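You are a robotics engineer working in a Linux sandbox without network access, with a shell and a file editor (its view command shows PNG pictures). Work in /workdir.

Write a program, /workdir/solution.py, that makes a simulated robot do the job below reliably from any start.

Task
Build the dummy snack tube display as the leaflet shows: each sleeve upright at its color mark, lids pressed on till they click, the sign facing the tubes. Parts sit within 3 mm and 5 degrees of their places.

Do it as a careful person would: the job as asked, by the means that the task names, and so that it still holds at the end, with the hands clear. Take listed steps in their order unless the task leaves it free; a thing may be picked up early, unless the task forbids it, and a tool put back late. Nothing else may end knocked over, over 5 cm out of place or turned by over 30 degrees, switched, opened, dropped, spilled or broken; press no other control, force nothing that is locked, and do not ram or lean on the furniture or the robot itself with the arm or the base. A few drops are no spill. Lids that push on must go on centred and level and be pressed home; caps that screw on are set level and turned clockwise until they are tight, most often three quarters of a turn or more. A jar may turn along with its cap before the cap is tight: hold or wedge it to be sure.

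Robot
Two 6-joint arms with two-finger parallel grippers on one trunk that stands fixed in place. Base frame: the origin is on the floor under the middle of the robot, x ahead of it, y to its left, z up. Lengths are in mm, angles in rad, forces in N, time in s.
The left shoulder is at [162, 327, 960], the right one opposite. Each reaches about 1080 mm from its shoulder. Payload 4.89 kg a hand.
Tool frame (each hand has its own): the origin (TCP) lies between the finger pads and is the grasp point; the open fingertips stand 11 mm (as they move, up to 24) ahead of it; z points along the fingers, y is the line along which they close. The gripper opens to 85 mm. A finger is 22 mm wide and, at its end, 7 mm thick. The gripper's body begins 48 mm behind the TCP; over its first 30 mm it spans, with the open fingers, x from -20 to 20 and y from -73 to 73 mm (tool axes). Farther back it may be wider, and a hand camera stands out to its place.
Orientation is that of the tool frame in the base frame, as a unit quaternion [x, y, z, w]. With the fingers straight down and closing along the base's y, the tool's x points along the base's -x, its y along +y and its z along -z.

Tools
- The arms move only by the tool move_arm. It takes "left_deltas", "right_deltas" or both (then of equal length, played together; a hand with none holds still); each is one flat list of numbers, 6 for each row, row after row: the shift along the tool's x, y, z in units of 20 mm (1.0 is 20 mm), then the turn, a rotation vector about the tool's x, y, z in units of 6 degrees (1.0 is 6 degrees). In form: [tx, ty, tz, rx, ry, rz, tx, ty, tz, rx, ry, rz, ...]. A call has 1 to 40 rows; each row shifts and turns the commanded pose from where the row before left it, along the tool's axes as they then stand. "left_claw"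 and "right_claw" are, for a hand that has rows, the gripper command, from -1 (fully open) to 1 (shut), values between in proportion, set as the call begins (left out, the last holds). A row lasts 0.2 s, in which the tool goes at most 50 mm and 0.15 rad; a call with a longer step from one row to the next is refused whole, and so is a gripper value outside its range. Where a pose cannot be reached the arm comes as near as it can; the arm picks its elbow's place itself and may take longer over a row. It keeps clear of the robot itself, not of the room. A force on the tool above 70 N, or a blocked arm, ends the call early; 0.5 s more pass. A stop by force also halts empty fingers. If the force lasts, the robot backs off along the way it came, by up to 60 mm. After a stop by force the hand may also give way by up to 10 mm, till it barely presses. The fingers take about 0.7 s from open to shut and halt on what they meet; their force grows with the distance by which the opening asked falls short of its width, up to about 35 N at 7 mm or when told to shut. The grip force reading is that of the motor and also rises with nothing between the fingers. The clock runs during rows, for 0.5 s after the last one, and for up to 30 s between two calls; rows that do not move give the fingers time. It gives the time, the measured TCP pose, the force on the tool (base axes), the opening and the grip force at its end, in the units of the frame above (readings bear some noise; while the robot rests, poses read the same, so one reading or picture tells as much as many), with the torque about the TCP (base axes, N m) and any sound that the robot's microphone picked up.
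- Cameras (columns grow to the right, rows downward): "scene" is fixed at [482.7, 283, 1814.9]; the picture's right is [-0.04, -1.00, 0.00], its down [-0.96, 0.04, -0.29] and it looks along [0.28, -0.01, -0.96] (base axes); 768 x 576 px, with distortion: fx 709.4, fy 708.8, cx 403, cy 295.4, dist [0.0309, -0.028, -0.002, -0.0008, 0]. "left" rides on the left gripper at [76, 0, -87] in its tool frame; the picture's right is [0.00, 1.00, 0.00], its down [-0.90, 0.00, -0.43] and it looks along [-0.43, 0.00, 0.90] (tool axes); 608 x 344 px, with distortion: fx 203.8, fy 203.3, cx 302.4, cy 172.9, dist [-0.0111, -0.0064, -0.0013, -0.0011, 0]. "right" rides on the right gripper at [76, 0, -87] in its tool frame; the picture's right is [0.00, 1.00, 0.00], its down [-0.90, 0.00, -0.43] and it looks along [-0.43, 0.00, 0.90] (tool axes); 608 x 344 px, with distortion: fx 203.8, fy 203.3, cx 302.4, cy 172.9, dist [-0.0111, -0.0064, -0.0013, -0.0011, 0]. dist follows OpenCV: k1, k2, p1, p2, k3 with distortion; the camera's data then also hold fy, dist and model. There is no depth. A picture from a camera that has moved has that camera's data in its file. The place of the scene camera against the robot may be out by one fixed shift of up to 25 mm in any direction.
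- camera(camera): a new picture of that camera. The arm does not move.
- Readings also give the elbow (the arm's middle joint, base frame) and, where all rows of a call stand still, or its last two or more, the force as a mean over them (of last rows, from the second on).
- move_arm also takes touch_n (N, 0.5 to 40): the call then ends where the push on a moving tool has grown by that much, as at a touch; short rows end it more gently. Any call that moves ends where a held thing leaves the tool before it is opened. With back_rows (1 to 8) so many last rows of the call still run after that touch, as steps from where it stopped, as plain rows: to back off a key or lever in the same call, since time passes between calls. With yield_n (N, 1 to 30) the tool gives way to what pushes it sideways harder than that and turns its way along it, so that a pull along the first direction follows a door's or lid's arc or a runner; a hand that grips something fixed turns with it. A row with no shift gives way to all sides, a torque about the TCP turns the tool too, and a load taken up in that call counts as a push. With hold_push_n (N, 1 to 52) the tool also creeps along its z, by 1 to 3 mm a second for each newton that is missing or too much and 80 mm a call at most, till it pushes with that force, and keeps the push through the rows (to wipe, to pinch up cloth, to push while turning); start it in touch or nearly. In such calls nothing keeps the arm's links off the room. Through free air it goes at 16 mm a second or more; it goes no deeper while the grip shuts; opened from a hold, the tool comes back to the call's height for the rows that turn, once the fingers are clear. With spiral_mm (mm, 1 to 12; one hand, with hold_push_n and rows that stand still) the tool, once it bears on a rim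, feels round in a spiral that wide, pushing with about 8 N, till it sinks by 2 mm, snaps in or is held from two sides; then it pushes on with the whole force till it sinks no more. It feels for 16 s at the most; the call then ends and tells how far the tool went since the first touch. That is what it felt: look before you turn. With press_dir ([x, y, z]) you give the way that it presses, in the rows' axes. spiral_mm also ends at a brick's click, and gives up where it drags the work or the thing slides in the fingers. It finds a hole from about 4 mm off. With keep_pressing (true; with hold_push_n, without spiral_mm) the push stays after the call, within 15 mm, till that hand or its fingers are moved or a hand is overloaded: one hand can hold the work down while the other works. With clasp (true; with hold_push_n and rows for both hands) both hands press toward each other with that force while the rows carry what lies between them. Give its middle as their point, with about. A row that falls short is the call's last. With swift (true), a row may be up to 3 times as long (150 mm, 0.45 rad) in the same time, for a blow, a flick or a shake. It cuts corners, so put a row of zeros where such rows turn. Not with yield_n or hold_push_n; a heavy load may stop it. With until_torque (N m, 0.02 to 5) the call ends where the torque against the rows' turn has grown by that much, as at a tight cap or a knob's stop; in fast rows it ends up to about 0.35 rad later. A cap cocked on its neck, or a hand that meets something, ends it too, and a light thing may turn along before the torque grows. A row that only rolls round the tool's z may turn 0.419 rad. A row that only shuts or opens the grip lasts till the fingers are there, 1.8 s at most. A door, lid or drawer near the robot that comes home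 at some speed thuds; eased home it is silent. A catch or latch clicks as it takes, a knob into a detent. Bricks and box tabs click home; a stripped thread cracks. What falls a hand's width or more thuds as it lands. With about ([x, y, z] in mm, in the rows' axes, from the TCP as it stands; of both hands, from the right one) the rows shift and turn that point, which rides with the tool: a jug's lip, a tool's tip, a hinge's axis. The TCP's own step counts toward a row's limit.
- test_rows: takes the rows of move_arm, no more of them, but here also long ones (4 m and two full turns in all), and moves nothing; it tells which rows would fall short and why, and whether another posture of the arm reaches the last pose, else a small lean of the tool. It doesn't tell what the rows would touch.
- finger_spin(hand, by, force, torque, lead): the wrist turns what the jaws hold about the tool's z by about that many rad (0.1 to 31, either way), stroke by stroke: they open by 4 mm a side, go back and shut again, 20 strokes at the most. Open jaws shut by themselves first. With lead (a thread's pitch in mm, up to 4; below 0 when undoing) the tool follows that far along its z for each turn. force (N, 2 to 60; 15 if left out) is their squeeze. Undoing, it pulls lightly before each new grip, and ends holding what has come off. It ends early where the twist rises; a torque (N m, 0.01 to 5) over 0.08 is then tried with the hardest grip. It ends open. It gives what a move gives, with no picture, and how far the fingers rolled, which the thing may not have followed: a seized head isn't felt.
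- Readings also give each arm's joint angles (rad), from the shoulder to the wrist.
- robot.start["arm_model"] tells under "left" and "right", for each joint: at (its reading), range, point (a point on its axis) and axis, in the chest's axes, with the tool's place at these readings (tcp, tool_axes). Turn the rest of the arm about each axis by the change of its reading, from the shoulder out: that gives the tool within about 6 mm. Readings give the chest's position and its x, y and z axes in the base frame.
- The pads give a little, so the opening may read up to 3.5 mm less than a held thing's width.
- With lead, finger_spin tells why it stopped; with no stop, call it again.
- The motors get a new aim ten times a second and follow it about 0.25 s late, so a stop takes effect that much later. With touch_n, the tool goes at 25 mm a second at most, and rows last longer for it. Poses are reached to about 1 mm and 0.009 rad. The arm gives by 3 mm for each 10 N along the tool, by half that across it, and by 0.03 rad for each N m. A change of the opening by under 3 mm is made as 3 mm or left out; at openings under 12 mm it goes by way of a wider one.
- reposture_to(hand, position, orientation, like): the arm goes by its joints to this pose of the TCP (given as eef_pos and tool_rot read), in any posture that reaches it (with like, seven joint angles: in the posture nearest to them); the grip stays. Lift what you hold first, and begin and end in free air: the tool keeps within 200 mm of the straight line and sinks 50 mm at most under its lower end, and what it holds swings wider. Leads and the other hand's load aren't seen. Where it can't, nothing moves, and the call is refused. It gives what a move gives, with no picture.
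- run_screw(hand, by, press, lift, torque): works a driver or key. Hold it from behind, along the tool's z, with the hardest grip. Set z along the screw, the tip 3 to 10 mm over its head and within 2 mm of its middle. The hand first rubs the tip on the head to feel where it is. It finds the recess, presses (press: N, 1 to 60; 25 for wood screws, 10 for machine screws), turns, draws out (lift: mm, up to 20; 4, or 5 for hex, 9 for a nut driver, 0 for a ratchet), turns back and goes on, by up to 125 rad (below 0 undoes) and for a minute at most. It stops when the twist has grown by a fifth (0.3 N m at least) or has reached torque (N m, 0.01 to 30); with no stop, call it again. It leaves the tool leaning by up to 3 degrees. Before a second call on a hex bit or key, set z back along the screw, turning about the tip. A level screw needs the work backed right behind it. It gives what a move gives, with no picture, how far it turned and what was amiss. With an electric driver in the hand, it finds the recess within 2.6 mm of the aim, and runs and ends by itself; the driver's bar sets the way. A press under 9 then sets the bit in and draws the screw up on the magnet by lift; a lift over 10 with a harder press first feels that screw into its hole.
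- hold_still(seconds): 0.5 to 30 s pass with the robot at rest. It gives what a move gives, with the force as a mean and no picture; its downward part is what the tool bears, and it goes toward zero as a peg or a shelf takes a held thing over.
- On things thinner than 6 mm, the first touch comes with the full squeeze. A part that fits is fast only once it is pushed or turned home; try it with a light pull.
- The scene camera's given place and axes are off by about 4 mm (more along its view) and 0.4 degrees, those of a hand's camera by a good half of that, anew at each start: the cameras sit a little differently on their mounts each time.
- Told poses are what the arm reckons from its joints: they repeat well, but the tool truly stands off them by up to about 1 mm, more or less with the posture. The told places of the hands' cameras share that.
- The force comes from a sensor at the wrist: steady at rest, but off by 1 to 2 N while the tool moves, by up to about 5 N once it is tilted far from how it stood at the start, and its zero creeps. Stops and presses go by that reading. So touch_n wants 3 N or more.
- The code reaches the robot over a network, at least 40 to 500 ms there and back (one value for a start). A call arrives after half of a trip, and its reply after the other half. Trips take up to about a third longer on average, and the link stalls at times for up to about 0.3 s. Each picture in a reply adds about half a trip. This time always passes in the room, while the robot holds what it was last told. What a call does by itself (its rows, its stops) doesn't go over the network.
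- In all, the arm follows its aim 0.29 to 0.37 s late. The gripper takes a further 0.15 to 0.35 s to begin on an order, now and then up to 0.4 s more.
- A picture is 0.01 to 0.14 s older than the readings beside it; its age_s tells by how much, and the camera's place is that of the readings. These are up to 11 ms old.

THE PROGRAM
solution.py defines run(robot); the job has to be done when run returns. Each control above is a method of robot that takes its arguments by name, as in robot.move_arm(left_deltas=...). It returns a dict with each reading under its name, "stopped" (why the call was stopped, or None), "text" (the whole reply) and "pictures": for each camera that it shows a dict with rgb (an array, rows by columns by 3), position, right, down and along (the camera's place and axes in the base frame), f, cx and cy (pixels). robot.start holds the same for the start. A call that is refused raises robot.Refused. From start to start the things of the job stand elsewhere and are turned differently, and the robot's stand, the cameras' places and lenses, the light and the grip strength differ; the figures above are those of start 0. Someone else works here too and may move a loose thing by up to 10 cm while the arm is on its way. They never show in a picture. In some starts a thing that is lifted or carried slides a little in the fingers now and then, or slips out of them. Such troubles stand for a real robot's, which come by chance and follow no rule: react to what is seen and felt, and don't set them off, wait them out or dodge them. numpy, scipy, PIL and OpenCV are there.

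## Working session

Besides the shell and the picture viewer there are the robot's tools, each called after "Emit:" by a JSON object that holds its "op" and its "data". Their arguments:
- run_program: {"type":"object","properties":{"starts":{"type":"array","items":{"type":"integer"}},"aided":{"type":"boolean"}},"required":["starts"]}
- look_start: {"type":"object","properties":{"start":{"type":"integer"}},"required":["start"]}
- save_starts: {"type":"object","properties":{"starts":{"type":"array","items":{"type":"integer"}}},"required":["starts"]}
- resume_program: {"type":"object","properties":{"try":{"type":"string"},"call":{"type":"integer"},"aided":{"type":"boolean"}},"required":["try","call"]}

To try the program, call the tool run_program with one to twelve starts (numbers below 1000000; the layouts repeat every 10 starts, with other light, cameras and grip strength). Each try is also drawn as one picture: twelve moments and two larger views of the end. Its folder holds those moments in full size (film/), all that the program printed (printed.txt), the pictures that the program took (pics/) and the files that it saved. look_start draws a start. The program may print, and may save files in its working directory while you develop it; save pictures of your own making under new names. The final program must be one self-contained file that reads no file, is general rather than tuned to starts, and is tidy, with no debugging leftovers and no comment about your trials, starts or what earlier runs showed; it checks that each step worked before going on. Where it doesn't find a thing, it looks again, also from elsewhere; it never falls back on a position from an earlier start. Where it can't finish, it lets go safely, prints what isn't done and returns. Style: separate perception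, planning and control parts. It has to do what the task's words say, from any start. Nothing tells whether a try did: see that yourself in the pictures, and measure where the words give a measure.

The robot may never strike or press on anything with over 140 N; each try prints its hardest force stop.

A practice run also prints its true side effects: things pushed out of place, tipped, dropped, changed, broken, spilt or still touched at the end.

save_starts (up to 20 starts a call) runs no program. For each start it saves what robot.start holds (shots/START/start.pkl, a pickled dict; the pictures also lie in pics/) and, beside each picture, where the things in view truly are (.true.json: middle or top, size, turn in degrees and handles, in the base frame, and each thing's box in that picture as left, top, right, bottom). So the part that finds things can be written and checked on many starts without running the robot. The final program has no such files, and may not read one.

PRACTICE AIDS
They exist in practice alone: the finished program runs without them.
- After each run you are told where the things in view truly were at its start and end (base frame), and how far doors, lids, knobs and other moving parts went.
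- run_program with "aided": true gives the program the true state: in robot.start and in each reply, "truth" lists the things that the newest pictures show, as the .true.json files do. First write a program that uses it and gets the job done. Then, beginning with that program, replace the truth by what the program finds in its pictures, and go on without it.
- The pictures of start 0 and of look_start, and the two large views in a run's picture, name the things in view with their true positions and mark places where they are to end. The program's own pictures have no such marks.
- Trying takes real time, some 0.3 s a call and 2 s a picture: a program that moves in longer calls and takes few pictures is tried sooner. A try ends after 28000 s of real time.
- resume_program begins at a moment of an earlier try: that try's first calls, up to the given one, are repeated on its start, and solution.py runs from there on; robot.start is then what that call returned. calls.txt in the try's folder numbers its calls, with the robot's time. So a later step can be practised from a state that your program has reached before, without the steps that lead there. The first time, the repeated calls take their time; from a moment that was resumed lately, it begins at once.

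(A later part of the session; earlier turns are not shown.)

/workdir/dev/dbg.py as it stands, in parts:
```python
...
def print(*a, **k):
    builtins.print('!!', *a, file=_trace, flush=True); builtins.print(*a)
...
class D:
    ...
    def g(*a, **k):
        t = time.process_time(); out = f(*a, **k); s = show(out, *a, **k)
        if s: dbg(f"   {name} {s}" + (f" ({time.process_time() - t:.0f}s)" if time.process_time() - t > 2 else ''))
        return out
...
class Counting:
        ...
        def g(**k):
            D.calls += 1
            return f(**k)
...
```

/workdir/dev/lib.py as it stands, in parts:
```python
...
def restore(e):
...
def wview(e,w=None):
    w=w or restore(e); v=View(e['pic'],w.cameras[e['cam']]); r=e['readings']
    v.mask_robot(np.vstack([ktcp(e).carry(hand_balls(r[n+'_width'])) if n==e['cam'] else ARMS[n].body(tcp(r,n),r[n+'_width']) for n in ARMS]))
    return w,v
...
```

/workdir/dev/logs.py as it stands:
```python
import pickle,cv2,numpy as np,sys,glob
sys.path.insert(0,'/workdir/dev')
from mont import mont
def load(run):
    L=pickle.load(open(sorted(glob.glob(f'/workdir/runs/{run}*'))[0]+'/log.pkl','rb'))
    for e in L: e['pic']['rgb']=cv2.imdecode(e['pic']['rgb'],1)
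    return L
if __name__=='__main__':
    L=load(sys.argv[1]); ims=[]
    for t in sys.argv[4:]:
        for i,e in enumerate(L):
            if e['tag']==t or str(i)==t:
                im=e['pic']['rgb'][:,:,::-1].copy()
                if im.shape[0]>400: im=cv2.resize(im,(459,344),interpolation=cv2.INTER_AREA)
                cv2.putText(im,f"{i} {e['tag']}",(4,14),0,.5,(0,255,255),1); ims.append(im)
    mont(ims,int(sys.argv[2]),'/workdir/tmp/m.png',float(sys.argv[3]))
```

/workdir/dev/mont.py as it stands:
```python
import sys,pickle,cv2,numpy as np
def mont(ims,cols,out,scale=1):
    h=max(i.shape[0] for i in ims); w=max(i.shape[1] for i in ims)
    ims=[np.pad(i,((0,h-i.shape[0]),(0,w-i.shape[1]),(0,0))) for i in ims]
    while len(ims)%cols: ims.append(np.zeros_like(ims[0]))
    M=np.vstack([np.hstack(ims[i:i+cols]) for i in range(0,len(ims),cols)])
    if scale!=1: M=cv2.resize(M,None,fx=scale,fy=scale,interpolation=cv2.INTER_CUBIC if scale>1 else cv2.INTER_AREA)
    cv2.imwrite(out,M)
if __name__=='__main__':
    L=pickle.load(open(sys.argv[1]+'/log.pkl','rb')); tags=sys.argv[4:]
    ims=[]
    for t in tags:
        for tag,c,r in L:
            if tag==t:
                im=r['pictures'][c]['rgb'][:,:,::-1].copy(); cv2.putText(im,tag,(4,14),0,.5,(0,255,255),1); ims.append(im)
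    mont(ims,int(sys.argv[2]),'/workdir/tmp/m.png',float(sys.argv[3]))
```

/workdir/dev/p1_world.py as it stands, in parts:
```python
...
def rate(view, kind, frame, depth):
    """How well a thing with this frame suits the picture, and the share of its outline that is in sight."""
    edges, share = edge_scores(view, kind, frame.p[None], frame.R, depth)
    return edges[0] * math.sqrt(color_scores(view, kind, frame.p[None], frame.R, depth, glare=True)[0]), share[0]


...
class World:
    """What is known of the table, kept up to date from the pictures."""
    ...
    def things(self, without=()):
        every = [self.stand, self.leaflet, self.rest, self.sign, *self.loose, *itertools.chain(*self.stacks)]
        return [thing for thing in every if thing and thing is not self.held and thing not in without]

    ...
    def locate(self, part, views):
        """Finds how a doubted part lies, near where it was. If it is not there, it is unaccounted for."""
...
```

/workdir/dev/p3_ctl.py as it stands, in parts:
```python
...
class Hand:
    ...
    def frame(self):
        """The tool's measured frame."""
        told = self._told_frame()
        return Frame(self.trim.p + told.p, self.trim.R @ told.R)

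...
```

```bash
cd /workdir; cat dev/p2_plan.py
```

```text
# ======================================================================================
# Planning
# ======================================================================================

FLIP = np.diag([-1.0, 1.0, -1.0])


def tool_frames(poses):
    """Places and axes for rows of (x, y, z, yaw, lean, roll).

    With all angles zero the fingers point down and the hand's camera looks along +x. The lean
    is about the closing line: above zero it lowers the camera, below zero it raises it.
    """
    poses = np.atleast_2d(poses)
    axes = Rotation.from_euler("ZYX", poses[:, 3:] * [1, -1, 1]).as_matrix() @ FLIP
    return poses[:, :3], axes


def tool_frame(place, yaw, lean=0.0, roll=0.0):
    places, axes = tool_frames(np.r_[place, yaw, lean, roll])
    return Frame(places[0], axes[0])


def tool_pose(frame):
    return np.r_[frame.p, Rotation.from_matrix(frame.R @ FLIP).as_euler("ZYX") * [1, -1, 1]]


LINK_RADII = np.array([50.0, 66.0, 66.0, 66.0, 50.0, 50.0, 50.0, 75.0])


class Arm:
    """Kinematics of one arm in its elbow-up posture; the left arm mirrors the right one."""

    def __init__(self, name, start):
        model = start["arm_model"][name]
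        point, axis = np.array(model["point"]), np.array(model["axis"])
        across = axis[1]
        wrist = point[6] + axis[6] * ((point[5] - point[6]) @ axis[6])

        def span(a, b):
            return np.linalg.norm(b - a - across * ((b - a) @ across))

        self.name = name
        self.mount = np.array(start["chest position"]) + point[0]
        self.mirror = np.array([1.0, -np.sign(point[0][1]), 1.0])
        self.upper, self.fore = span(point[1], point[3]), span(point[3], point[4])
        self.longest = self.upper + self.fore - 4.0
        self.offset = abs((wrist - point[0]) @ across)
        self.link = np.linalg.norm(wrist - point[5])
        self.tool = np.linalg.norm(np.array(model["tcp"]) - wrist)
        self.roll_limit = model["range"][6][1]

    def solve(self, places, axes):
        """For each pose: the reach to spare (mm; below zero it fails), the last joint, the links."""
        z, x = axes[:, :, 2] * self.mirror, axes[:, :, 0] * self.mirror
        wrist = (places - self.mount) * self.mirror - self.tool * z
        far = np.maximum(np.hypot(wrist[:, 0], wrist[:, 1]), self.offset + 1)
        swing = np.arctan2(wrist[:, 1], wrist[:, 0]) - np.arcsin(self.offset / far)
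        out = np.stack([np.cos(swing), np.sin(swing), 0 * swing], 1)
        across = np.cross(UP, out)
        link = unit(np.cross(z, across))
        knee = wrist - self.link * link
        hinge = knee - self.offset * across
        r, h = (hinge * out).sum(1), hinge[:, 2]
        span = np.hypot(r, h)
        bend = np.arccos(np.clip((span ** 2 + self.upper ** 2 - self.fore ** 2) / (2 * span * self.upper), -1, 1))
        rise = np.arctan2(h, r) + bend
        elbow = self.upper * (np.cos(rise)[:, None] * out + np.sin(rise)[:, None] * UP)
        roll = np.arctan2(-(np.cross(z, link) * x).sum(1), -(link * x).sum(1))
        spare = np.minimum.reduce([
            self.longest - span, span - 230.0, r - 120.0,
            500 * (self.roll_limit - 0.07 - np.abs(roll)),
            500 * (0.85 - np.abs((z * across).sum(1))),
            500 * (1.3 - np.abs(swing))])
        links = np.stack([wrist + 55 * z, wrist, knee, hinge, 0.75 * hinge + 0.25 * elbow,
                          0.5 * (hinge + elbow), 0.25 * hinge + 0.75 * elbow, elbow], 1)
        return spare, roll, links * self.mirror + self.mount

    def body(self, tool, opening):
        """The arm and its hand as balls in the base frame."""
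        links = np.vstack([self.solve(tool.p[None], tool.R[None])[2][0], self.mount])
        along = np.linspace(0, len(links) - 1, 41)
        columns = [np.interp(along, np.arange(len(links)), column) for column in (*links.T, np.r_[LINK_RADII, 70.0])]
        return np.vstack([np.stack(columns, 1), tool.carry(hand_balls(opening))])

    def parked(self, bearing=0.6, distance=380.0):
        """A tool frame high and near the mount, swung outward by the bearing."""
        return tool_frame(self.mount + distance * heading(-bearing * self.mirror[1]) + 140 * UP, 0.0)

    def bearing(self, place):
        return math.atan2(place[1] - self.mount[1], place[0] - self.mount[0])

    def to_polar(self, pose):
        """(distance, bearing, z, yaw, lean, roll) about the mount, the yaw as the wrist can reach it."""
        distance, bearing = math.dist(pose[:2], self.mount[:2]), self.bearing(pose)
        roll = self.solve(*tool_frames(pose))[1][0]
        middle = bearing - self.mirror[1] * roll
        return np.r_[distance, bearing, pose[2], middle + wrap(pose[3] - middle), pose[4:]]

    def from_polar(self, polar):
        poses = np.array(np.atleast_2d(polar), float)
        distance, bearing = poses[:, 0].copy(), poses[:, 1].copy()
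        poses[:, 0] = self.mount[0] + distance * np.cos(bearing)
        poses[:, 1] = self.mount[1] + distance * np.sin(bearing)
        return poses


def part_balls(kind):
    """A part as balls in its own frame."""
    if kind == "sign":
        points = np.r_[grid(np.linspace(-96, 96, 13), [0], [4]), grid(np.linspace(-96, 96, 7), [0], (35, 70, 105, 140, 176))]
        return np.c_[points, np.full(len(points), 4.0)]
    shape = SHAPES[kind]
    levels = np.linspace(5, shape.height - 5, 4) if shape.height > 40 else [5.0]
    points = [(shape.radius - 5) * heading(angle) + z * UP for angle in np.arange(10) * np.pi / 5 for z in levels]
    return np.c_[points + [5 * UP], np.full(len(points) + 1, 5.5)]


@dataclass(eq=False)
class Body:
    """Balls (x, y, z, radius) in the base frame that are in an arm's way."""
    balls: np.ndarray

    def surface(self):
        return np.r_[self.balls[:, :3] - self.balls[:, 3:], self.balls[:, :3] + self.balls[:, 3:]]

    def distance(self, points):
        """With some room to spare, as the robot keeps its arms well apart."""
        return (cdist(points, self.balls[:, :3]) - 1.4 * self.balls[:, 3]).min(1) - 5.0


FAR = 45.0          # gaps beyond this are not told apart
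YAWS = np.radians(np.arange(0, 360, 10))
CAMERA_AIM = unit(np.array([-0.25, 0.0, 0.97]))     # the middle of what the fingers leave free


def arches(a, b):
    """Ways between two polar poses that go up, across and down; the later ones turn the hand near the mount."""
    for distance, z in itertools.product((None, 520.0, 400.0), max(a[2], b[2]) + np.arange(50, 260, 40)):
        rise, fall = ([end, np.r_[end[:2], z, end[3:]]] + [np.r_[distance, end[1], z, end[3], 0, 0]] * bool(distance)
                      for end in (a, b))
        yield rise + fall[::-1]


def cheapest_route(points, costs, passable):
    """The points on a route from the first to the second. Only the legs of the likeliest routes are checked."""
    checked = np.zeros(costs.shape, bool)
    for _ in range(300):
        before = dijkstra(costs, indices=1, return_predecessors=True)[1]
        if before[0] < 0:
            break
        route = [0]
        while route[-1] != 1:
            route.append(before[route[-1]])
        for i, j in zip(route, route[1:]):
            if not checked[i, j] and not passable(points[[i, j]]):
                costs[i, j] = costs[j, i] = 0
                break
            checked[i, j] = checked[j, i] = True
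        else:
            return list(points[route])
    return None


class Planner:
    """Checks poses and finds ways for one arm among obstacles. From a step's third attempt on, its choices vary."""

    def __init__(self, arm, world, obstacles, attempt=0):
        self.arm, self.world, self.attempt = arm, world, attempt
        self.obstacles = {thing: (thing.surface().min(0), thing.surface().max(0)) for thing in obstacles}
        self.random = np.random.default_rng(attempt)

    def without(self, *things):
        return Planner(self.arm, self.world, [thing for thing in self.obstacles if thing not in things], self.attempt)

    def whim(self, count):
        return np.clip(self.attempt - 1, 0, 3) * self.random.random(count)

    def check(self, places, axes, balls):
        """For each pose: the reach to spare, the least gap to any thing, and each ball's height over the table."""
        spare, _, links = self.arm.solve(places, axes)
        centres = np.concatenate([np.einsum("nij,bj->nbi", axes, balls[:, :3]) + places[:, None], links], 1)
        radii = np.broadcast_to(np.r_[balls[:, 3], LINK_RADII], centres.shape[:2])
        heights = centres[..., 2] - radii - self.world.table_z
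        low, high = centres - (radii + FAR)[..., None], centres + (radii + FAR)[..., None]
        least, most = low.min((0, 1)), high.max((0, 1))
        gaps = np.full(radii.shape, FAR)
        for thing, (thing_low, thing_high) in self.obstacles.items():
            if (least < thing_high).all() and (most > thing_low).all():
                near = ((low < thing_high) & (high > thing_low)).all(-1)
                gaps[near] = np.minimum(gaps[near], thing.distance(centres[near]) - radii[near])
        return spare, gaps.min(1), heights

    def rate(self, choices, balls):
        """For each choice, a list of tool frames: the least reach to spare and the least gap.

        The fingertips may come down to the table.
        """
        frames = list(itertools.chain(*choices))
        spare, gaps, heights = self.check(np.array([f.p for f in frames]), np.array([f.R for f in frames]), balls)
        heights[:, :len(balls)] += 12.0 * (balls[:, 3] <= 4)
        gaps = np.minimum(gaps, heights.min(1))
        return spare.reshape(len(choices), -1).min(1), gaps.reshape(len(choices), -1).min(1)

    def sees(self, eye, target):
        """Whether nothing stands between a place and the surroundings of a target."""
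        line = np.linspace(eye, target + 45 * unit(eye - target), 40)
        return all(thing.distance(line).min() > 6 for thing in self.obstacles)

    def _sample(self, corners, step):
        """Poses along polar corners; each corner comes twice, so that the arm does not cut it."""
        pieces = []
        for a, b in zip(corners, corners[1:]):
            change = np.abs(b - a)
            length = np.linalg.norm([change[0], change[1] * max(a[0], b[0]), change[2]])
            count = max(1, math.ceil(max(length / step, np.linalg.norm(change[3:]) / min(0.125, step / 200))))
            pieces.append(np.linspace(a, b, count + 1))
        return self.arm.from_polar(self._within_reach(np.vstack(pieces)))

    def _within_reach(self, polar):
        """Draws polar poses in toward the mount as far as the arm's length asks."""
        polar = np.array(polar)
        for _ in range(4):
            links = self.arm.solve(*tool_frames(self.arm.from_polar(polar)))[2]
            beyond = np.linalg.norm(links[:, 3] - self.arm.mount, axis=1) - self.arm.longest
            if beyond.max() <= -0.2:
                break
            polar[:, 0] -= np.where(beyond > -0.2, 1.1 * (beyond + 0.5), 0)
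        return polar

    def _waypoints(self, a, b, lowest):
        """Polar poses through which a way from a to b may lead."""
        random = np.random.default_rng(self.attempt)
        top = max(a[2], b[2])
        points = []
        for end in (a, b):
            for z in {a[2], b[2], top + 30, top + 70, top + 130, top + 200}:
                points += [np.r_[distance, end[1], z, turned[3:]] for turned in (a, b)
                           for distance in (end[0], end[0] - 130, 470.0)]
        for share in random.uniform(-0.1, 1.1, 260):
            point = a + share * (b - a)
            point[3:] = (a + np.clip(share + random.normal(0, 0.3), 0, 1) * (b - a))[3:]
            point[:2] += random.normal(0, (90, 0.12))
            point[2] = random.choice([lowest, lowest + 24, random.uniform(lowest, top + 120)])
            point[3] += random.normal(0, 0.25)
            point[4] *= random.choice([1.0, 1.0, 0.5, 0.0])
            points.append(point)
        return self._within_reach(points)

    def way(self, start, goal, balls, margin, floor, keep_low=False):
        """Polar corners of a free way between two tool frames, or None.

        All balls stay the floor's height over the table. With keep_low the way rather leads round
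        things than over them, so that a part that slips out has not far to fall.
        """
        a, b = self.arm.to_polar(tool_pose(start)), self.arm.to_polar(tool_pose(goal))
        ends = np.array([start.p, goal.p])
        end_spare, end_gaps, end_heights = self.check(ends, np.array([start.R, goal.R]), balls)
        end_heights = end_heights.min(1)

        def free(poses):
            places, axes = tool_frames(poses)
            spare, gaps, heights = self.check(places, axes, balls)
            away = np.linalg.norm(places[:, None] - ends, axis=-1)
            return ((spare >= np.minimum(0, (end_spare - 0.5 + 0.1 * away).min(1)))
                    & (gaps >= np.minimum(margin, (end_gaps - 1 + 0.2 * away).min(1)))
                    & (heights.min(1) >= np.minimum(floor, (end_heights - 1 + 0.5 * away).min(1))))

        def passable(corners):
            poses = self._sample(corners, 12.0)
            return free(poses).all() and np.abs(np.diff(self.arm.solve(*tool_frames(poses))[1])).max() < 1

        if not keep_low and passable([a, b]):
            return [a, b]
        lowest = (ends[:, 2] - end_heights).max() + floor + 4
        points = self._waypoints(a, b, lowest)
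        points = np.vstack([a, b, points[free(self.arm.from_polar(points))]])

        def lengths(some):
            poses = self.arm.from_polar(some) * [1, 1, 1, 90, 120, 120]
            dearness = 1 + keep_low * np.clip((poses[:, 2] - lowest) / 35, 0, 3)
            return cdist(poses, poses) * (dearness[:, None] + dearness) / 2

        short_legs = cheapest_route(points, lengths(points) ** 2 + 3000, passable)
        if short_legs:
            points = np.array([a, b] + short_legs[1:-1])
            return cheapest_route(points, lengths(points) + 25, passable) or short_legs
        return next(filter(passable, arches(a, b)), None)

    def frames_along(self, corners, step):
        return [Frame(p, R) for p, R in zip(*tool_frames(self._sample(corners, step)))][1:]

    def viewpoints(self, target, distance, cost, margin):
        """The three cheapest tool frames from which the hand's camera has a free view of a target."""
        angles = grid(YAWS, np.arange(-5, 5) * 0.2, [0])
        axes = tool_frames(np.c_[np.zeros_like(angles), angles])[1]
        places = target - axes @ (HAND_CAMERA.p + distance * CAMERA_AIM)
        spare, gaps, heights = self.check(places, axes, hand_balls(85.0))
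        good = np.flatnonzero((spare > 12) & (gaps >= margin) & (heights.min(1) > self.world.headroom()))
        costs = [cost(*angles[i, :2], axes[i] @ CAMERA_AIM) for i in good] + 0.3 * self.whim(len(good))
        tools = (Frame(places[i], axes[i]) for i in good[costs.argsort()])
        return list(itertools.islice((tool for tool in tools if self.sees(tool.to_world(HAND_CAMERA.p), target)), 3))
< truncated lines 304-388 >
... + [other.surface()[:, 2].max() - thing.surface()[:, 2].min() + 9 for other in under])


def carrying_way(planner, thing, grasp, start, goal, margin=11.0):
    balls = np.vstack([hand_balls(grasp.width), grasp.frame.inverse().carry(part_balls(thing.kind))])
    return planner.way(start, goal, balls, margin, 16.0, keep_low=True)


def first_with_way(planner, moves):
    """The cheapest of the moves whose thing can be carried."""
    for move in sorted(moves, key=lambda move: move.cost)[:8]:
        lift = lift_pose(planner.arm, move.pick, clear_height(planner.world, move.thing))
        if carrying_way(planner, move.thing, move.grasp, lift, move.hover, 14.0):
            return move
    return None


def round_grasp(shape, degrees, cost, end=ORIGIN):
    """A grip across a round part, closing along its y and leaning against its axis."""
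    lean = math.radians(degrees)
    axes, tip = tool_frame(np.zeros(3), 0.0, lean).R, fingertip_reach(shape.grip_width)
    if shape.height > 40:
        pad, height = np.array([0, 0, tip - 15.0]), shape.tip_height + 15.0
    else:
        pad = np.array([np.clip(13.0 * lean, -9.5, 9.5), 0, tip])
        height = shape.tip_height + (11 - abs(pad[0])) * abs(math.sin(lean))
    return Grasp(end @ Frame(height * UP - axes @ pad, axes), shape.grip_width, shape.squeeze, cost)


def seating_grasps(kind):
    return [round_grasp(SHAPES[kind], *pair) for pair in LEAN_COSTS.items()]


def all_grasps(kind):
    """Also steep ones, and those from the foot's side."""
    foot = DISC if kind == "weight" else SHAPES[kind]
    return [round_grasp(shape, degrees, cost, end) for degrees, cost in {**LEAN_COSTS, **STEEP_LEAN_COSTS}.items()
            for shape, end in ((SHAPES[kind], ORIGIN), (foot, upside_down(foot.height)))]


def giving_costs(planner, grasp, goals, drop):
    """The tool's frames over some goals of a part, and what it costs to let go of the part at each."""
    tools = [goal @ grasp.frame for goal in goals]
    choices = [[tool, tool.shifted((drop + HOVER) * UP), backed(tool, 25), backed(tool, 60)] for tool in tools]
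    return [choice[1] for choice in choices], planner.costs(choices, hand_balls(grasp.width + 12), 2.0)


def turning_costs(arm, starts, ends):
    yaws = [np.array([arm.to_polar(tool_pose(tool))[3] for tool in tools]) for tools in (starts, ends)]
    return 3.0 * np.abs(yaws[0][:, None] - yaws[1])


def plan_move(planner, part, grasps, goals, drop=0.0, beneath=()):
    """A move that brings a round part to one of some frames, which it meets the drop's height before it is there."""
    arm, world, planner = planner.arm, planner.world, planner.without(part)
    at_goal, rise, moves = planner.without(*beneath), clear_height(world, part), []
    for grasp in grasps:
        spun = [standing(0, 0, 0, yaw) @ grasp.frame for yaw in YAWS]
        picks = [part.frame @ frame for frame in spun]
        choices = [[pick, backed(pick, 20), backed(pick, 45), look_pose(world, pick), lift_pose(arm, pick, rise)]
                   for pick in picks]
        openings = (min(grasp.width + 24, 85), grasp.width + 10)
        taking = np.array([planner.costs(choices, hand_balls(opening), 3.0) + extra
                           for opening, extra in zip(openings, (0, 12))])
        if np.isinf(taking).all():
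            continue
        taking += [20.0 * (not planner.sees(pick.to_world(HAND_CAMERA.p), part.centre)) + 60 * abs(pick.R[2, 1])
                   for pick in picks]
        hovers, giving = giving_costs(at_goal, grasp, goals, drop)
        costs = grasp.cost + taking.min(0)[:, None] + giving + turning_costs(arm, picks, hovers)
        for _ in range(2):
            i, j = np.unravel_index(costs.argmin(), costs.shape)
            if np.isfinite(costs[i, j]):
                moves.append(Move(part, replace(grasp, frame=spun[i]), openings[taking[:, i].argmin()], hovers[j], costs[i, j]))
                costs[np.abs(wrap(YAWS - YAWS[i])) < 0.6] = np.inf
        if moves and min(move.cost for move in moves) < grasp.cost + 25:
            move = first_with_way(planner, moves)
            if move:
                return move
            moves = []
    return first_with_way(planner, moves)


def pairings(world, kind):
    """The (part, pocket)s that may come next, those with short ways first."""
    pairs = [(part, index) for part in world.loose for index in world.open_pockets(kind)
             if part.kind == kind and (kind != "sleeve" or part.color == world.marks[index])]
    along = world.stand.frame.R[:, 0]
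    return sorted(pairs, key=lambda pair: world.stand.distance(pair[0].centre) + 40 * (pair[1] != 1)
                  + 0.3 * abs((pair[0].centre - world.pocket(pair[1])) @ along))


def plan_seating(planner, kind):
    """The pocket that gets a part of this kind next and the move that brings it there, or None."""
    world, shape = planner.world, SHAPES[kind]
    for part, index in pairings(world, kind):
        goals = [standing(*world.seat(index, kind), yaw) for yaw in YAWS]
        move = plan_move(planner, part, seating_grasps(kind), goals, shape.entry - shape.seat, world.stacks[index])
        if move:
            return index, move
    return None


def free_places(world, thing, arms, least_room=56.0):
    """Places on the table with room for a thing, well within some arms' reach, the nearest first."""
    hull = cv2.convexHull(np.array(world.trodden)[:, :2].astype(np.float32))
    places = np.array([p for p in world.ground(25.0) if cv2.pointPolygonTest(hull, (p[0], p[1]), False) >= 0])
    places[:, 2] = world.table_z
    room = np.min([other.distance(places + z * UP) for other in world.things([thing]) for z in (8, 80)], axis=0)
    far = np.max([np.linalg.norm((places - arm.mount)[:, :2], axis=1) for arm in arms], axis=0)
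    costs = np.linalg.norm(places - thing.centre, axis=1) + 4 * np.maximum(120 - room, 0) + 3 * np.maximum(far - 760, 0)
    costs[(room < least_room) | (far > 920)] = np.inf
    chosen = []
    while len(chosen) < 5 and np.isfinite(costs.min()):
        chosen.append(places[costs.argmin()])
        costs[np.linalg.norm(places - chosen[-1], axis=1) < 80] = np.inf
    return chosen


def table_goals(world, part, arms):
    """Lists of frames in which to leave a part on the table for the first of the arms, the best first.

    Where a flat part can't be set upright, it is left tilted so that it falls upright. A tall one
    is laid down with its top toward the arm, from where the next move sets it upright.
    """
    places, tall = free_places(world, part, arms), SHAPES[part.kind].height > 40
    for tilt, place in itertools.product(np.radians((0, 20, 90) if tall else (0, 30, 45, 60)), places):
        toward = arms[0].bearing(place) + np.pi / 2
        yaws = toward + (np.linspace(-0.6, 0.6, 5) if tilt > 1.5 else YAWS[::2] if tilt else YAWS)
        yield [resting(part.kind, place, yaw, tilt) @ standing(0, 0, 0, spin)
               for yaw in yaws for spin in ((np.pi / 2, -np.pi / 2) if tilt else (0.0,))]


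def plan_relocation(planner, part, main_arm):
    """A move that leaves a part where the main arm has it easier, or None."""
    grasps = [grasp for grasp in all_grasps(part.kind) if np.isfinite(planner.without(part).costs(
        [[part.frame @ standing(0, 0, 0, yaw) @ grasp.frame] for yaw in YAWS], hand_balls(grasp.width + 10), 3.0)).any()]
    moves = (plan_move(planner, part, grasps, goals) for goals in table_goals(planner.world, part, (main_arm, planner.arm)))
    return next(filter(None, moves), None)


def plan_setting_down(planner, part, grasp, start):
    """The tool's frame over a free place for the part that it holds, or None."""
    closing = grasp.frame.R[:, 1]
    square = replace(grasp, frame=standing(0, 0, 0, math.atan2(closing[0], closing[1])) @ grasp.frame)
    for goals in table_goals(planner.world, part, (planner.arm,)):
        hovers, costs = giving_costs(planner, square, goals, 0.0)
        costs += 5 * turning_costs(planner.arm, [start], hovers)[0]
        if np.isfinite(costs.min()) and carrying_way(planner, part, grasp, start, hovers[costs.argmin()]):
            return hovers[costs.argmin()]
    return None


def plan_press(planner, top):
    """The frame of the shut hand whose fingertips touch the middle of a lid's top, or None."""
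    best = (np.inf, None)
    for degrees in (0, -10, 10, -20, 20, -30, 30):
        lean = math.radians(degrees)
        tip = np.array([11.0 * np.sign(lean), 0.0, fingertip_reach(0.0)])
        tools = [tool_frame(np.zeros(3), yaw, lean) for yaw in YAWS]
        tools = [tool.shifted(top - tool.R @ tip) for tool in tools]
        costs = planner.costs([[tool.shifted(10 * UP), tool.shifted(40 * UP)] for tool in tools], hand_balls(0.0), 4.0)
        rolls = planner.arm.solve(np.array([tool.p for tool in tools]), np.array([tool.R for tool in tools]))[1]
        costs += abs(degrees) + np.abs(rolls)
        if costs.min() < best[0]:
            best = (costs.min(), tools[costs.argmin()])
    return best[1]


# ---- moving the sign

SIGN_TILT = math.radians(5)     # within its plane, so that one corner finds the slot first
SIGN_INSET = 6.0                # of that corner from its place along the slot
SIGN_OPENING = 40.0
STEADYING_OPENING = 24.0
STEADYING_WIDTH = 62.0          # the opening that would take the same room as the strokes do
PAD = np.array([0.0, 0.0, 9.0])     # the middle of the shut pads, in the tool frame


def sign_grasps():
    """Grips of the top edge near one of its ends."""
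    grasps, sign, balls = [], Thing("sign", ORIGIN), hand_balls(3.0)
    for end, offset, facing, degrees in itertools.product((-1, 1), (70, 86, 50, 25), (1, -1), range(-60, 61, 10)):
        tool = tool_frame(np.zeros(3), 0.0 if end * facing > 0 else np.pi, math.radians(degrees))
        tool = tool.shifted(np.array([end * offset, 0, SIGN_HEIGHT - 17]) - tool.R @ PAD)
        body = tool.carry(balls[balls[:, 2] < -55])
        if (sign.distance(body[:, :3]) - body[:, 3]).min() > 8:
            cost = 0.4 * abs(degrees) + 0.3 * abs(offset - 70) + 8 * (facing < 0)
            grasps.append(Grasp(tool, BOXES["sign"][1], BOXES["sign"][1], cost))
    return grasps


def between_pads(grip):
    """The sign's frame in the tool's, once the fingers have pressed it flat between them."""
    normal = grip.R[:, 1]
    flat = turn(np.cross(normal, [0, np.sign(normal[1]), 0])) @ grip.R
    return Frame(PAD - flat @ (grip.to_local(PAD) * [1, 0, 1]), flat)


def near_corner(grasp_frame):
    """The sign's lower corner at the end at which it is gripped, in its own frame."""
    return np.array([math.copysign(SIGN_HALF, grasp_frame.to_world(PAD)[0]), 0.0, 0.0])


def sign_entry(slot, corner, height):
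    """The sign's frame, tilted, with a corner over the slot at a height above the stand."""
    end = np.sign(corner[0])
    return slot.turned(end * SIGN_TILT * slot.R[:, 1], slot.to_world(corner)).shifted(
        (SLOT_DEPTH + height) * UP - end * SIGN_INSET * slot.R[:, 0])


def sign_taking_costs(planner, frame, grasps, rise):
    picks = [frame @ grasp.frame for grasp in grasps]
    choices = [[pick, backed(pick, 50), lift_pose(planner.arm, pick, rise)] for pick in picks]
    return planner.costs(choices, hand_balls(SIGN_OPENING), 6.0) + [grasp.cost for grasp in grasps]


def slotting_costs(planner, grasps):
    """The tool's frames over the slot, and what it costs to put the sign into it, for each grasp."""
    slot = planner.world.slot()
    choices = [[slot @ grasp.frame, backed(slot @ grasp.frame, 50), slot.shifted(12 * UP) @ grasp.frame,
                sign_entry(slot, near_corner(grasp.frame), HOVER) @ grasp.frame] for grasp in grasps]
    return [choice[-1] for choice in choices], planner.costs(choices, hand_balls(STEADYING_WIDTH), 5.0)


def plan_sign(planner):
    """A move that takes the upright sign from where it is to over the slot, or None."""
    sign, grasps = planner.world.sign, sign_grasps()
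    planner = planner.without(sign)
    alone = planner.without(*(body for body in planner.obstacles if isinstance(body, Body)))
    hovers, costs = slotting_costs(alone, grasps)
    costs += sign_taking_costs(planner, sign.frame, grasps, clear_height(planner.world, sign))
    return first_with_way(alone, [Move(sign, grasp, SIGN_OPENING, hover, cost)
                                  for grasp, hover, cost in zip(grasps, hovers, costs) if np.isfinite(cost)])


def plan_handover(giver, taker):
    """The giver's move that brings the sign to where the taker can grip its other end, or None."""
    world, grasps = giver.world, np.array([grasp for grasp in sign_grasps() if abs(grasp.frame.to_world(PAD)[0]) > 60])
    sign, giver, taker = world.sign, giver.without(world.sign), taker.without(world.sign)
    first_costs = sign_taking_costs(giver, sign.frame, grasps, clear_height(world, sign))
    last_costs = slotting_costs(taker, grasps)[1]
    firsts, lasts = grasps[np.isfinite(first_costs)], grasps[np.isfinite(last_costs)]
    same_end = np.outer(*([near_corner(grasp.frame)[0] for grasp in some] for some in (firsts, lasts))) > 0
    moves = []
    for place, yaw in itertools.product(free_places(world, sign, (giver.arm, taker.arm), 30.0), YAWS[::2]):
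        meeting = standing(*place + 25 * UP, yaw)
        room = min(thing.distance(meeting.carry(part_balls("sign"))[:, :3]).min() for thing in world.things([sign]))
        if room < 25 or same_end.all():
            continue
        giving = sign_taking_costs(giver, meeting, firsts, 0.0) + first_costs[np.isfinite(first_costs)]
        taking = sign_taking_costs(taker, meeting, lasts, LIFT) + last_costs[np.isfinite(last_costs)]
        costs = np.where(same_end, np.inf, giving[:, None] + taking) + max(70 - room, 0)
        for i, j in zip(*np.unravel_index(np.argsort(costs, None)[:min(np.isfinite(costs).sum(), 30)], costs.shape)):
            hover, other = meeting @ firsts[i].frame, taker.arm.body(meeting @ lasts[j].frame, SIGN_OPENING)
            if (Body(giver.arm.body(hover, SIGN_OPENING)).distance(other[:, :3]) - 1.4 * other[:, 3]).min() > 25:
                moves.append(Move(sign, firsts[i], SIGN_OPENING, hover, costs[i, j]))
                break
    return first_with_way(giver, moves)


def steadying_strokes(slot, tool, opening):
    """For open fingers astride the sign in its slot: where to go across the slot, and how far a row.

    The slot has play, in which the sign may lean either way. One finger tips it back as far as it
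    goes, which brings its foot to the front wall; the other then slowly raises it to that wall.
    """
    gap = (opening - BOXES["sign"][1]) / 2
    tips = slot.to_local(tool.to_world(grid((-11, 11), [0], [fingertip_reach(opening)])))
    back, front = gap + 0.45 + (tips[:, 2].min() - SLOT_DEPTH) * math.radians(3.3), -gap - 1.5
    return [(back - 3, 1.5), (back, 1.0), (back - 3, 1.0), (front + 13, 3.0), (front + 7, 1.0), (front, 0.5),
            (front + 2, 0.5), (0.0, 3.0)]
```

```bash
cd /workdir; sed -n 304,390p dev/p2_plan.py; python3 dev/logs.py 036_start51 2 1.2 50 51 52 53
```

```text
    def costs(self, choices, balls, least_gap):
        """What each choice of tool frames costs for being tight or far; infinite where it can't be done."""
        costs = np.full(len(choices), np.inf)
        downward = [i for i, (tool, *_) in enumerate(choices) if tool.R[2, 2] < -0.2 and abs(tool.R[2, 1]) < 0.5]
        if downward:
            spare, gaps = self.rate([choices[i] for i in downward], balls)
            tightness = 2.0 * np.maximum(least_gap + 9 - gaps, 0) + 0.3 * (FAR - gaps) + 0.8 * np.maximum(14 - spare, 0)
            costs[downward] = np.where((spare > 1) & (gaps > least_gap), tightness, np.inf)
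        return costs + 12 * self.whim(len(costs))


def posed_like(yaw, lean=0.0):
    """The cost of a viewpoint that should have this yaw and lean."""
    return lambda its_yaw, its_lean, _: abs(wrap(its_yaw - yaw)) + 3 * abs(its_lean - lean)


def looking_along(yaw, *directions):
    """The cost of a viewpoint that should look one of these ways, with the hand not far from this yaw."""
    return lambda its_yaw, its_lean, aim: (np.linalg.norm(aim - unit(np.array(directions)), axis=1).min()
                                           + 0.15 * abs(its_lean) + 0.06 * abs(wrap(its_yaw - yaw)))


def search_targets(world):
    """Places for a hand's camera to look at, each with a turn of the hand: first where a thing was last seen."""
    middle = world.stand.frame.p
    first = middle if world.last_seen is None else np.r_[world.last_seen[:2], world.table_z]
    others = sorted(middle + grid((-110, 130), (-480, -240, 0, 240, 480), [0]), key=lambda p: np.linalg.norm(p - first))
    return [(first, 0.0), (first, 1.2), (first, -1.2)] + [(place, 0.0) for place in others]


# ---- moving things

LIFT = 20.0
HOVER = 11.0        # over the height at which a thing meets its place
LEAN_COSTS = {0: 0, -12: 6, 12: 9, -20: 12, 20: 14, -28: 20, 28: 22, -35: 28, 35: 30, -42: 36, 42: 38}
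STEEP_LEAN_COSTS = {-50: 40, 50: 41, -58: 43, 58: 44, -65: 46, 65: 47, -72: 49, 72: 50, -80: 52, 80: 53}


@dataclass
class Grasp:
    """The tool's frame in that of a thing, the width that the fingers meet there and their squeeze."""
    frame: Frame
    width: float
    squeeze: float
    cost: float = 0.0


@dataclass
class Move:
    """How one hand takes a thing, and the tool's frame once the thing is over its goal."""
    thing: Thing
    grasp: Grasp
    opening: float
    hover: Frame
    cost: float

    @property
    def pick(self):
        return self.thing.frame @ self.grasp.frame


def backed(tool, distance):
    return tool.shifted(-distance * tool.R[:, 2])


def look_pose(world, pick):
    """Back from a grasp, and up, until the fingers are over all loose parts."""
    height = world.table_z + world.headroom() + 24
    pose = backed(pick, np.clip((height - pick.p[2]) / max(-pick.R[2, 2], 0.1), 55.0, 170.0))
    return pose.shifted(max(height - pose.p[2], 0) * UP)


def lift_pose(arm, pick, height):
    """Straight up from a grasp, or back along the fingers where the arm doesn't reach that."""
    above = pick.shifted(height * UP)
    return above if arm.solve(above.p[None], above.R[None])[0][0] > 2 else backed(pick, height / max(-pick.R[2, 2], 0.3))


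def clear_height(world, thing):
    """How far a thing has to go up to be free of what it stands on, in or around."""
    under = [other for other in itertools.chain(*world.stacks) if np.linalg.norm((other.centre - thing.centre)[:2]) < 25]
    if thing.kind == "sign":
        under = [other for other in (world.rest, world.stand) if other and other.distance(thing.frame.p) < 10]
    return max([LIFT] + [other.surface()[:, 2].max() - thing.surface()[:, 2].min() + 9 for other in under])
```

View /workdir/tmp/m.png

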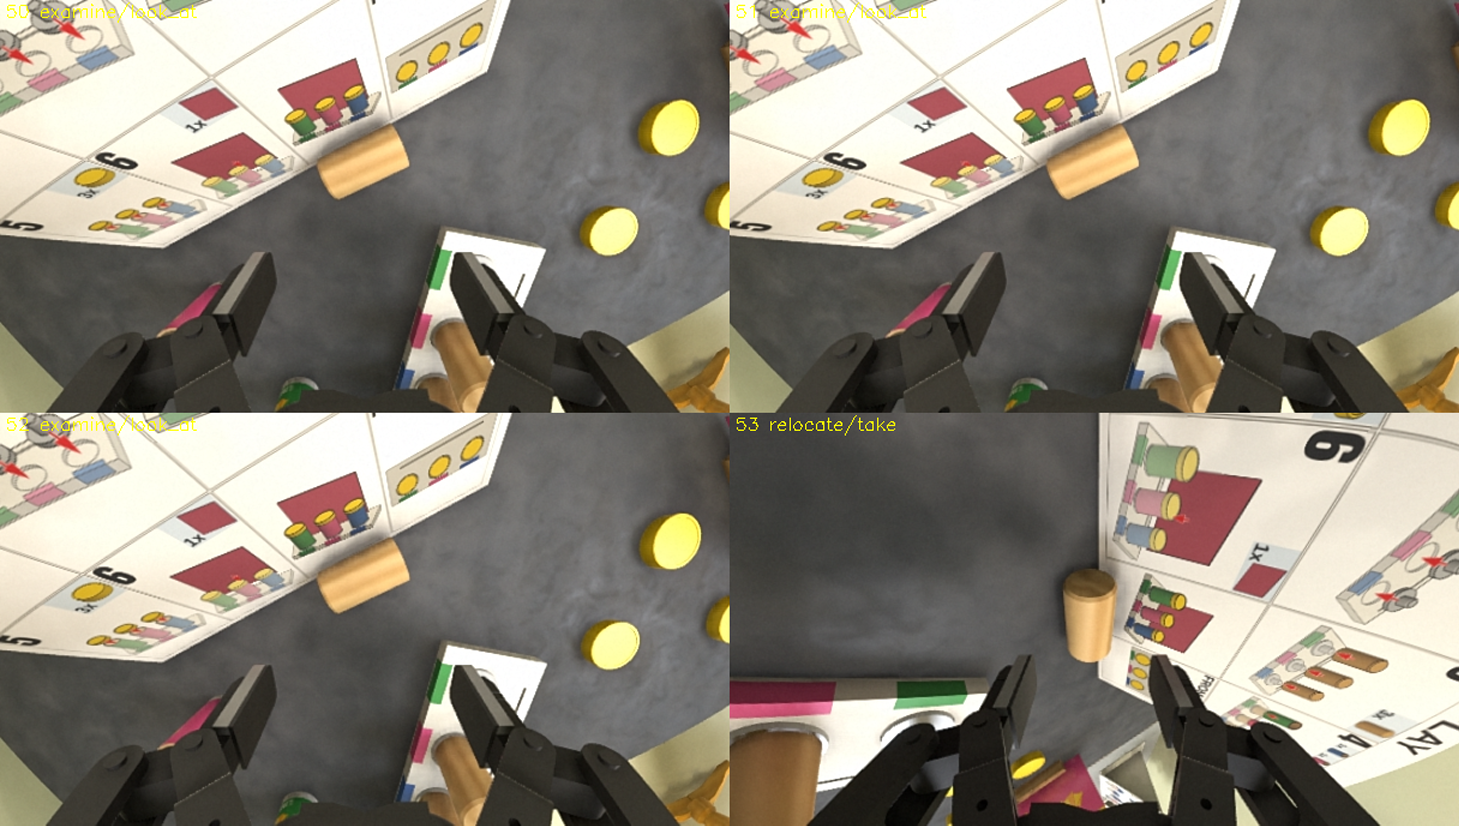

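```bash
cd /workdir
cat > dev/mk_locs.py <<'E'
import pickle,glob,cv2
cases=[]
for d in sorted(glob.glob('/workdir/runs/0*')):
    try: tr=open(d+'/trace.txt').read()
    except: continue
    if '   locate ' not in tr or int(d.split('/')[-1][:3])<18: continue
    try: L=pickle.load(open(d+'/log.pkl','rb'))
    except: continue
    idx=[]
    for l in tr.splitlines():
        if l.startswith('--- step'): idx=[]
        if l.startswith(' # ') and 'examine/look_at' in l: idx.append(int(l.split()[1]))
        if l.startswith('   locate '):
            n=int(l.split()[2][1:]); cases.append(dict(run=d.split('/')[-1],idx=idx[-n:],E=[L[i] for i in idx[-n:]],line=l))
pickle.dump(cases,open('/workdir/tmp/locs.pkl','wb')); print(len(cases))
E
python3 dev/mk_locs.py
cat > dev/t_locs.py <<'E'
exec(open('/workdir/dev/lib.py').read())
import time, multiprocessing
C=pickle.load(open('/workdir/tmp/locs.pkl','rb'))
def case(i):
    c=C[i]; E=[dict(e,pic=dict(e['pic'],rgb=cv2.imdecode(e['pic']['rgb'],1))) for e in c['E']]
    w=restore(E[-1]); views=[wview(e,w)[1] for e in E]; part=[p for p in w.loose if not p.sure][0]
    T={}
    for e in E:
        for t in e['truth']:
            if t['name'].endswith(part.kind): T[tuple(np.round(np.array(t['centre'])/8))]=t
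    others=[o for o in w.things([part]) if o.kind==part.kind and o.sure]
    T=[t for t in T.values() if all(np.linalg.norm(o.centre-t['centre'])>15 for o in others)]
    return w,views,part,T
def one(i):
    w,views,part,T=case(i); was=part.centre; G=[]
    def cr(s,g,v,d):
        o=c0(s,g,v,d); G.append((o,g.centre,[rate(a,g.kind,g.frame,b) for a,b in zip(v,d)])); return o
    World._credit=cr; t=time.process_time(); ok=w.locate(part,views); t=time.process_time()-t
    b=max(G,key=lambda g:g[0]); tr=min(T,key=lambda t:np.linalg.norm(part.centre-t['centre'])) if T else None
    err=part.centre-tr['centre'] if tr else np.full(3,999.); tilt=np.degrees(part.frame.tilt)
    if ok: verdict='ok' if np.linalg.norm(err)<3.5 and abs(tilt-tr['tilt'])<6 else 'NEAR' if np.linalg.norm(err)<8 else 'FALSE'
    else: verdict='MISS' if tr and np.linalg.norm((was-tr['centre'])[:2])<130 else 'gone'
    return f"{i} {C[i]['run'][:12]} {part.kind} {verdict} {b[0]:.2f} {' '.join('%.2f/%.1f'%r for r in b[2])} err{np.round(err,1)} t{tilt:.0f}/{tr and tr['tilt']} {'stacked' if ok and part not in w.loose else ''} {t:.0f}s"
c0=World._credit
if __name__=='__main__':
    ids=[int(a) for a in sys.argv[1:]] or range(len(C))
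    with multiprocessing.Pool(2) as p:
        for l in p.imap(one,ids): print(l,flush=True)
E
OMP_NUM_THREADS=1 OPENBLAS_NUM_THREADS=1 timeout 570 python3 dev/t_locs.py > tmp/locs0.txt; awk '{print $3,$4}' tmp/locs0.txt | sort | uniq -c; grep -v ' ok ' tmp/locs0.txt | cut -c1-130
```

```text
121
      1 core MISS
      3 core NEAR
      1 core gone
     13 core ok
      6 lid ok
      9 sleeve gone
     26 sleeve ok
      7 weight FALSE
      3 weight MISS
      1 weight gone
     51 weight ok
4 021_start30 core MISS 0.30 0.14/1.0 0.50/1.0 0.18/0.4 err[69.9  9.9 57.1] t0/0  8s
13 021_start31 weight FALSE 0.66 0.78/0.8 -0.03/1.0 0.88/1.0 err[ 89.4 -83.4   0.1] t132/0  12s
19 021_start33 weight FALSE 0.49 0.24/1.0 0.40/1.0 0.70/0.6 err[   9.8 -110.3   12.6] t133/0  12s
20 021_start33 weight FALSE 0.60 0.84/1.0 -0.02/0.8 0.67/1.0 err[  -5.2 -112.    10.8] t132/0  11s
44 026_start46 sleeve gone 0.00 0.63/1.0 0.37/1.0 0.45/0.9 err[  98.8 -318.5  120.3] t0/0  6s
47 026_start46 sleeve gone 0.00 0.54/0.8 0.28/0.7 0.40/0.8 err[  94.6 -207.5  119.6] t0/0  6s
50 026_start48 sleeve gone 0.27 0.09/1.0 0.14/1.0 0.19/1.0 err[ -27.7 -178.1  122.4] t0/0  5s
70 032_start46 sleeve gone 0.00 0.16/1.0 0.12/1.0 0.12/1.0 err[-395.8  -44.3  -10.6] t90/108  4s
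71 032_start46 sleeve gone 0.00 -0.00/1.0 0.00/1.0 0.46/1.0 err[-355.4    0.4  -10.6] t90/108  4s
72 032_start46 sleeve gone 0.00 0.00/1.0 0.00/1.0 0.43/1.0 err[-324.8   33.4  -10.6] t90/108  5s
73 032_start46 sleeve gone 0.36 0.42/0.6 0.07/0.8 0.25/1.0 err[-162.2  148.5  -10.6] t90/108  4s
74 032_start46 sleeve gone 0.00 0.00/1.0 0.00/1.0 0.45/0.9 err[-292.6   68.7  -10.6] t90/108  4s
77 036_start50 weight FALSE 0.49 0.11/1.0 0.77/1.0 0.39/1.0 err[-71.2  25.4  15.5] t134/37  10s
78 036_start50 weight MISS 0.37 0.53/1.0 0.31/0.8 0.18/0.9 err[-71.2  25.4  15.5] t134/37  9s
79 036_start50 weight MISS 0.41 0.80/1.0 0.11/1.0 0.17/1.0 err[-35.4 -40.4  29.1] t86/37  10s
80 036_start50 weight FALSE 0.52 0.02/1.0 0.59/1.0 0.69/1.0 err[ -86.9 -197.1   16. ] t132/37  10s
81 036_start50 weight FALSE 0.48 0.12/1.0 0.56/1.0 0.58/1.0 err[ -96.5 -199.7   15.4] t127/37  11s
82 036_start50 weight FALSE 0.42 0.71/1.0 0.08/1.0 0.31/1.0 err[ -69.8 -153.4   15.2] t146/37  10s
83 036_start50 weight gone 0.39 0.81/0.7 0.12/1.0 0.06/1.0 err[ -69.8 -153.4   15.2] t146/37  11s
84 036_start50 weight MISS 0.42 0.78/0.7 0.20/1.0 0.12/1.0 err[-98.6  -5.3  10.4] t180/37  10s
85 036_start51 core gone 0.17 0.39/1.0 0.06/1.0 -0.04/1.0 err[-177.4  -48.8   90. ] t0/90  4s
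86 036_start51 core NEAR 0.88 0.87/0.7 0.84/0.7 0.91/0.7 err[ 1.  -1.4  4.4] t91/90  6s
87 036_start51 core NEAR 0.85 0.84/0.7 0.85/0.7 0.86/0.7 err[ 0.9 -1.2  3.9] t91/90  5s
89 036_start51 core NEAR 0.65 0.53/1.0 0.74/0.7 0.62/0.6 err[-0.6 -3.3  3.3] t95/90  6s
92 036_start51 sleeve gone 0.00 0.21/1.0 0.27/1.0 0.29/1.0 err[-109.6 -120.2  138.2] t0/90  6s
```

```bash
cd /workdir; grep ' ok ' tmp/locs0.txt | sort -k5,5n | head -32 | cut -c1-130
```

```text
17 021_start33 weight ok 0.42 0.12/1.0 0.62/1.0 0.38/1.0 err[ 0.2  1.4 -2.5] t1/0  12s
30 021_start33 weight ok 0.45 0.21/1.0 0.53/1.0 0.49/1.0 err[ 1.6 -0.7  0.9] t0/0 stacked 10s
33 021_start35 weight ok 0.46 0.23/1.0 0.67/1.0 0.36/1.0 err[ 0.  -0.8  0.5] t0/0 stacked 11s
27 021_start33 weight ok 0.48 0.45/1.0 0.57/1.0 0.36/1.0 err[ 1.  -0.8  0.9] t0/0 stacked 10s
35 021_start35 weight ok 0.48 0.10/1.0 0.78/1.0 0.38/1.0 err[-0.4 -0.3  0.5] t0/0 stacked 10s
15 021_start33 weight ok 0.49 0.25/1.0 0.68/1.0 0.42/1.0 err[ 1.3 -0.9  0.8] t0/0 stacked 12s
16 021_start33 weight ok 0.49 0.23/1.0 0.68/1.0 0.43/1.0 err[ 1.  -0.8  0.8] t0/0 stacked 12s
18 021_start33 weight ok 0.49 0.28/1.0 0.68/1.0 0.40/1.0 err[ 1.3 -0.5  0.8] t0/0 stacked 12s
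32 021_start35 weight ok 0.49 0.25/1.0 0.75/1.0 0.36/1.0 err[-0.3 -0.2  0.5] t0/0 stacked 12s
34 021_start35 weight ok 0.49 0.29/1.0 0.76/1.0 0.33/1.0 err[-0.2 -0.7  0.5] t0/0 stacked 11s
25 021_start33 weight ok 0.52 0.27/1.0 0.66/1.0 0.52/1.0 err[ 1.8 -0.5  0.9] t0/0 stacked 10s
10 021_start31 weight ok 0.54 0.51/1.0 0.63/1.0 0.39/1.0 err[-0.1 -0.6 -1.7] t3/0  12s
21 021_start33 weight ok 0.54 0.29/1.0 0.65/1.0 0.57/1.0 err[ 0.9 -0.5  0.8] t0/0 stacked 11s
28 021_start33 weight ok 0.54 0.29/1.0 0.65/1.0 0.56/1.0 err[ 1.2 -0.6  0.9] t0/0 stacked 11s
24 021_start33 weight ok 0.55 0.47/1.0 0.65/1.0 0.48/1.0 err[ 1.3 -0.5  0.9] t0/0 stacked 10s
26 021_start33 weight ok 0.55 0.45/1.0 0.66/1.0 0.49/1.0 err[ 1.3 -0.6  0.9] t0/0 stacked 11s
23 021_start33 weight ok 0.56 0.48/1.0 0.64/1.0 0.52/1.0 err[ 1.  -0.6  0.9] t0/0 stacked 9s
11 021_start31 weight ok 0.58 0.60/1.0 0.66/1.0 0.38/1.0 err[-0.1 -0.2 -1.2] t2/0  12s
8 021_start31 weight ok 0.58 0.55/1.0 0.68/1.0 0.41/1.0 err[-0.2 -0.   1.2] t0/0 stacked 13s
9 021_start31 weight ok 0.58 0.54/1.0 0.68/1.0 0.47/1.0 err[-0.2  0.3  1.2] t0/0 stacked 12s
29 021_start33 weight ok 0.59 0.48/1.0 0.65/1.0 0.59/1.0 err[ 1.  -0.5  0.9] t0/0 stacked 11s
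6 021_start31 weight ok 0.60 0.60/1.0 0.67/1.0 0.42/1.0 err[-0.5  0.1  1.2] t0/0 stacked 11s
7 021_start31 weight ok 0.60 0.61/1.0 0.70/1.0 0.37/1.0 err[-0.3  0.1  1.2] t0/0 stacked 13s
105 036_start53 core ok 0.62 0.50/1.0 0.58/1.0 0.72/1.0 err[-0.3 -0.5  0.9] t0/0 stacked 7s
42 026_start44 core ok 0.63 0.67/1.0 0.66/1.0 0.47/1.0 err[-0.9 -0.1  0.4] t0/0  6s
106 036_start53 core ok 0.64 0.58/1.0 0.53/1.0 0.75/0.9 err[0.  0.7 0.9] t0/0 stacked 7s
12 021_start31 weight ok 0.64 0.61/1.0 0.71/1.0 0.56/1.0 err[-0.2  0.1  1.2] t0/0 stacked 12s
99 036_start52 core ok 0.65 0.61/1.0 0.72/1.0 0.61/1.0 err[ 0.3  0.3 -0.2] t90/90  5s
0 018_start24 core ok 0.66 0.72/1.0 0.64/1.0 0.56/0.8 err[ 1.4  0.1 -1. ] t0/0  6s
101 036_start52 core ok 0.66 0.52/1.0 0.65/1.0 0.73/1.0 err[ 0.4 -0.2  0. ] t0/0  7s
111 036_start55 core ok 0.68 0.72/1.0 0.66/1.0 0.66/1.0 err[-0.2 -1.4  0.6] t0/0  7s
91 036_start51 core ok 0.68 0.63/1.0 0.74/1.0 0.65/1.0 err[ 0.  -0.9  1.5] t0/0  7s
```

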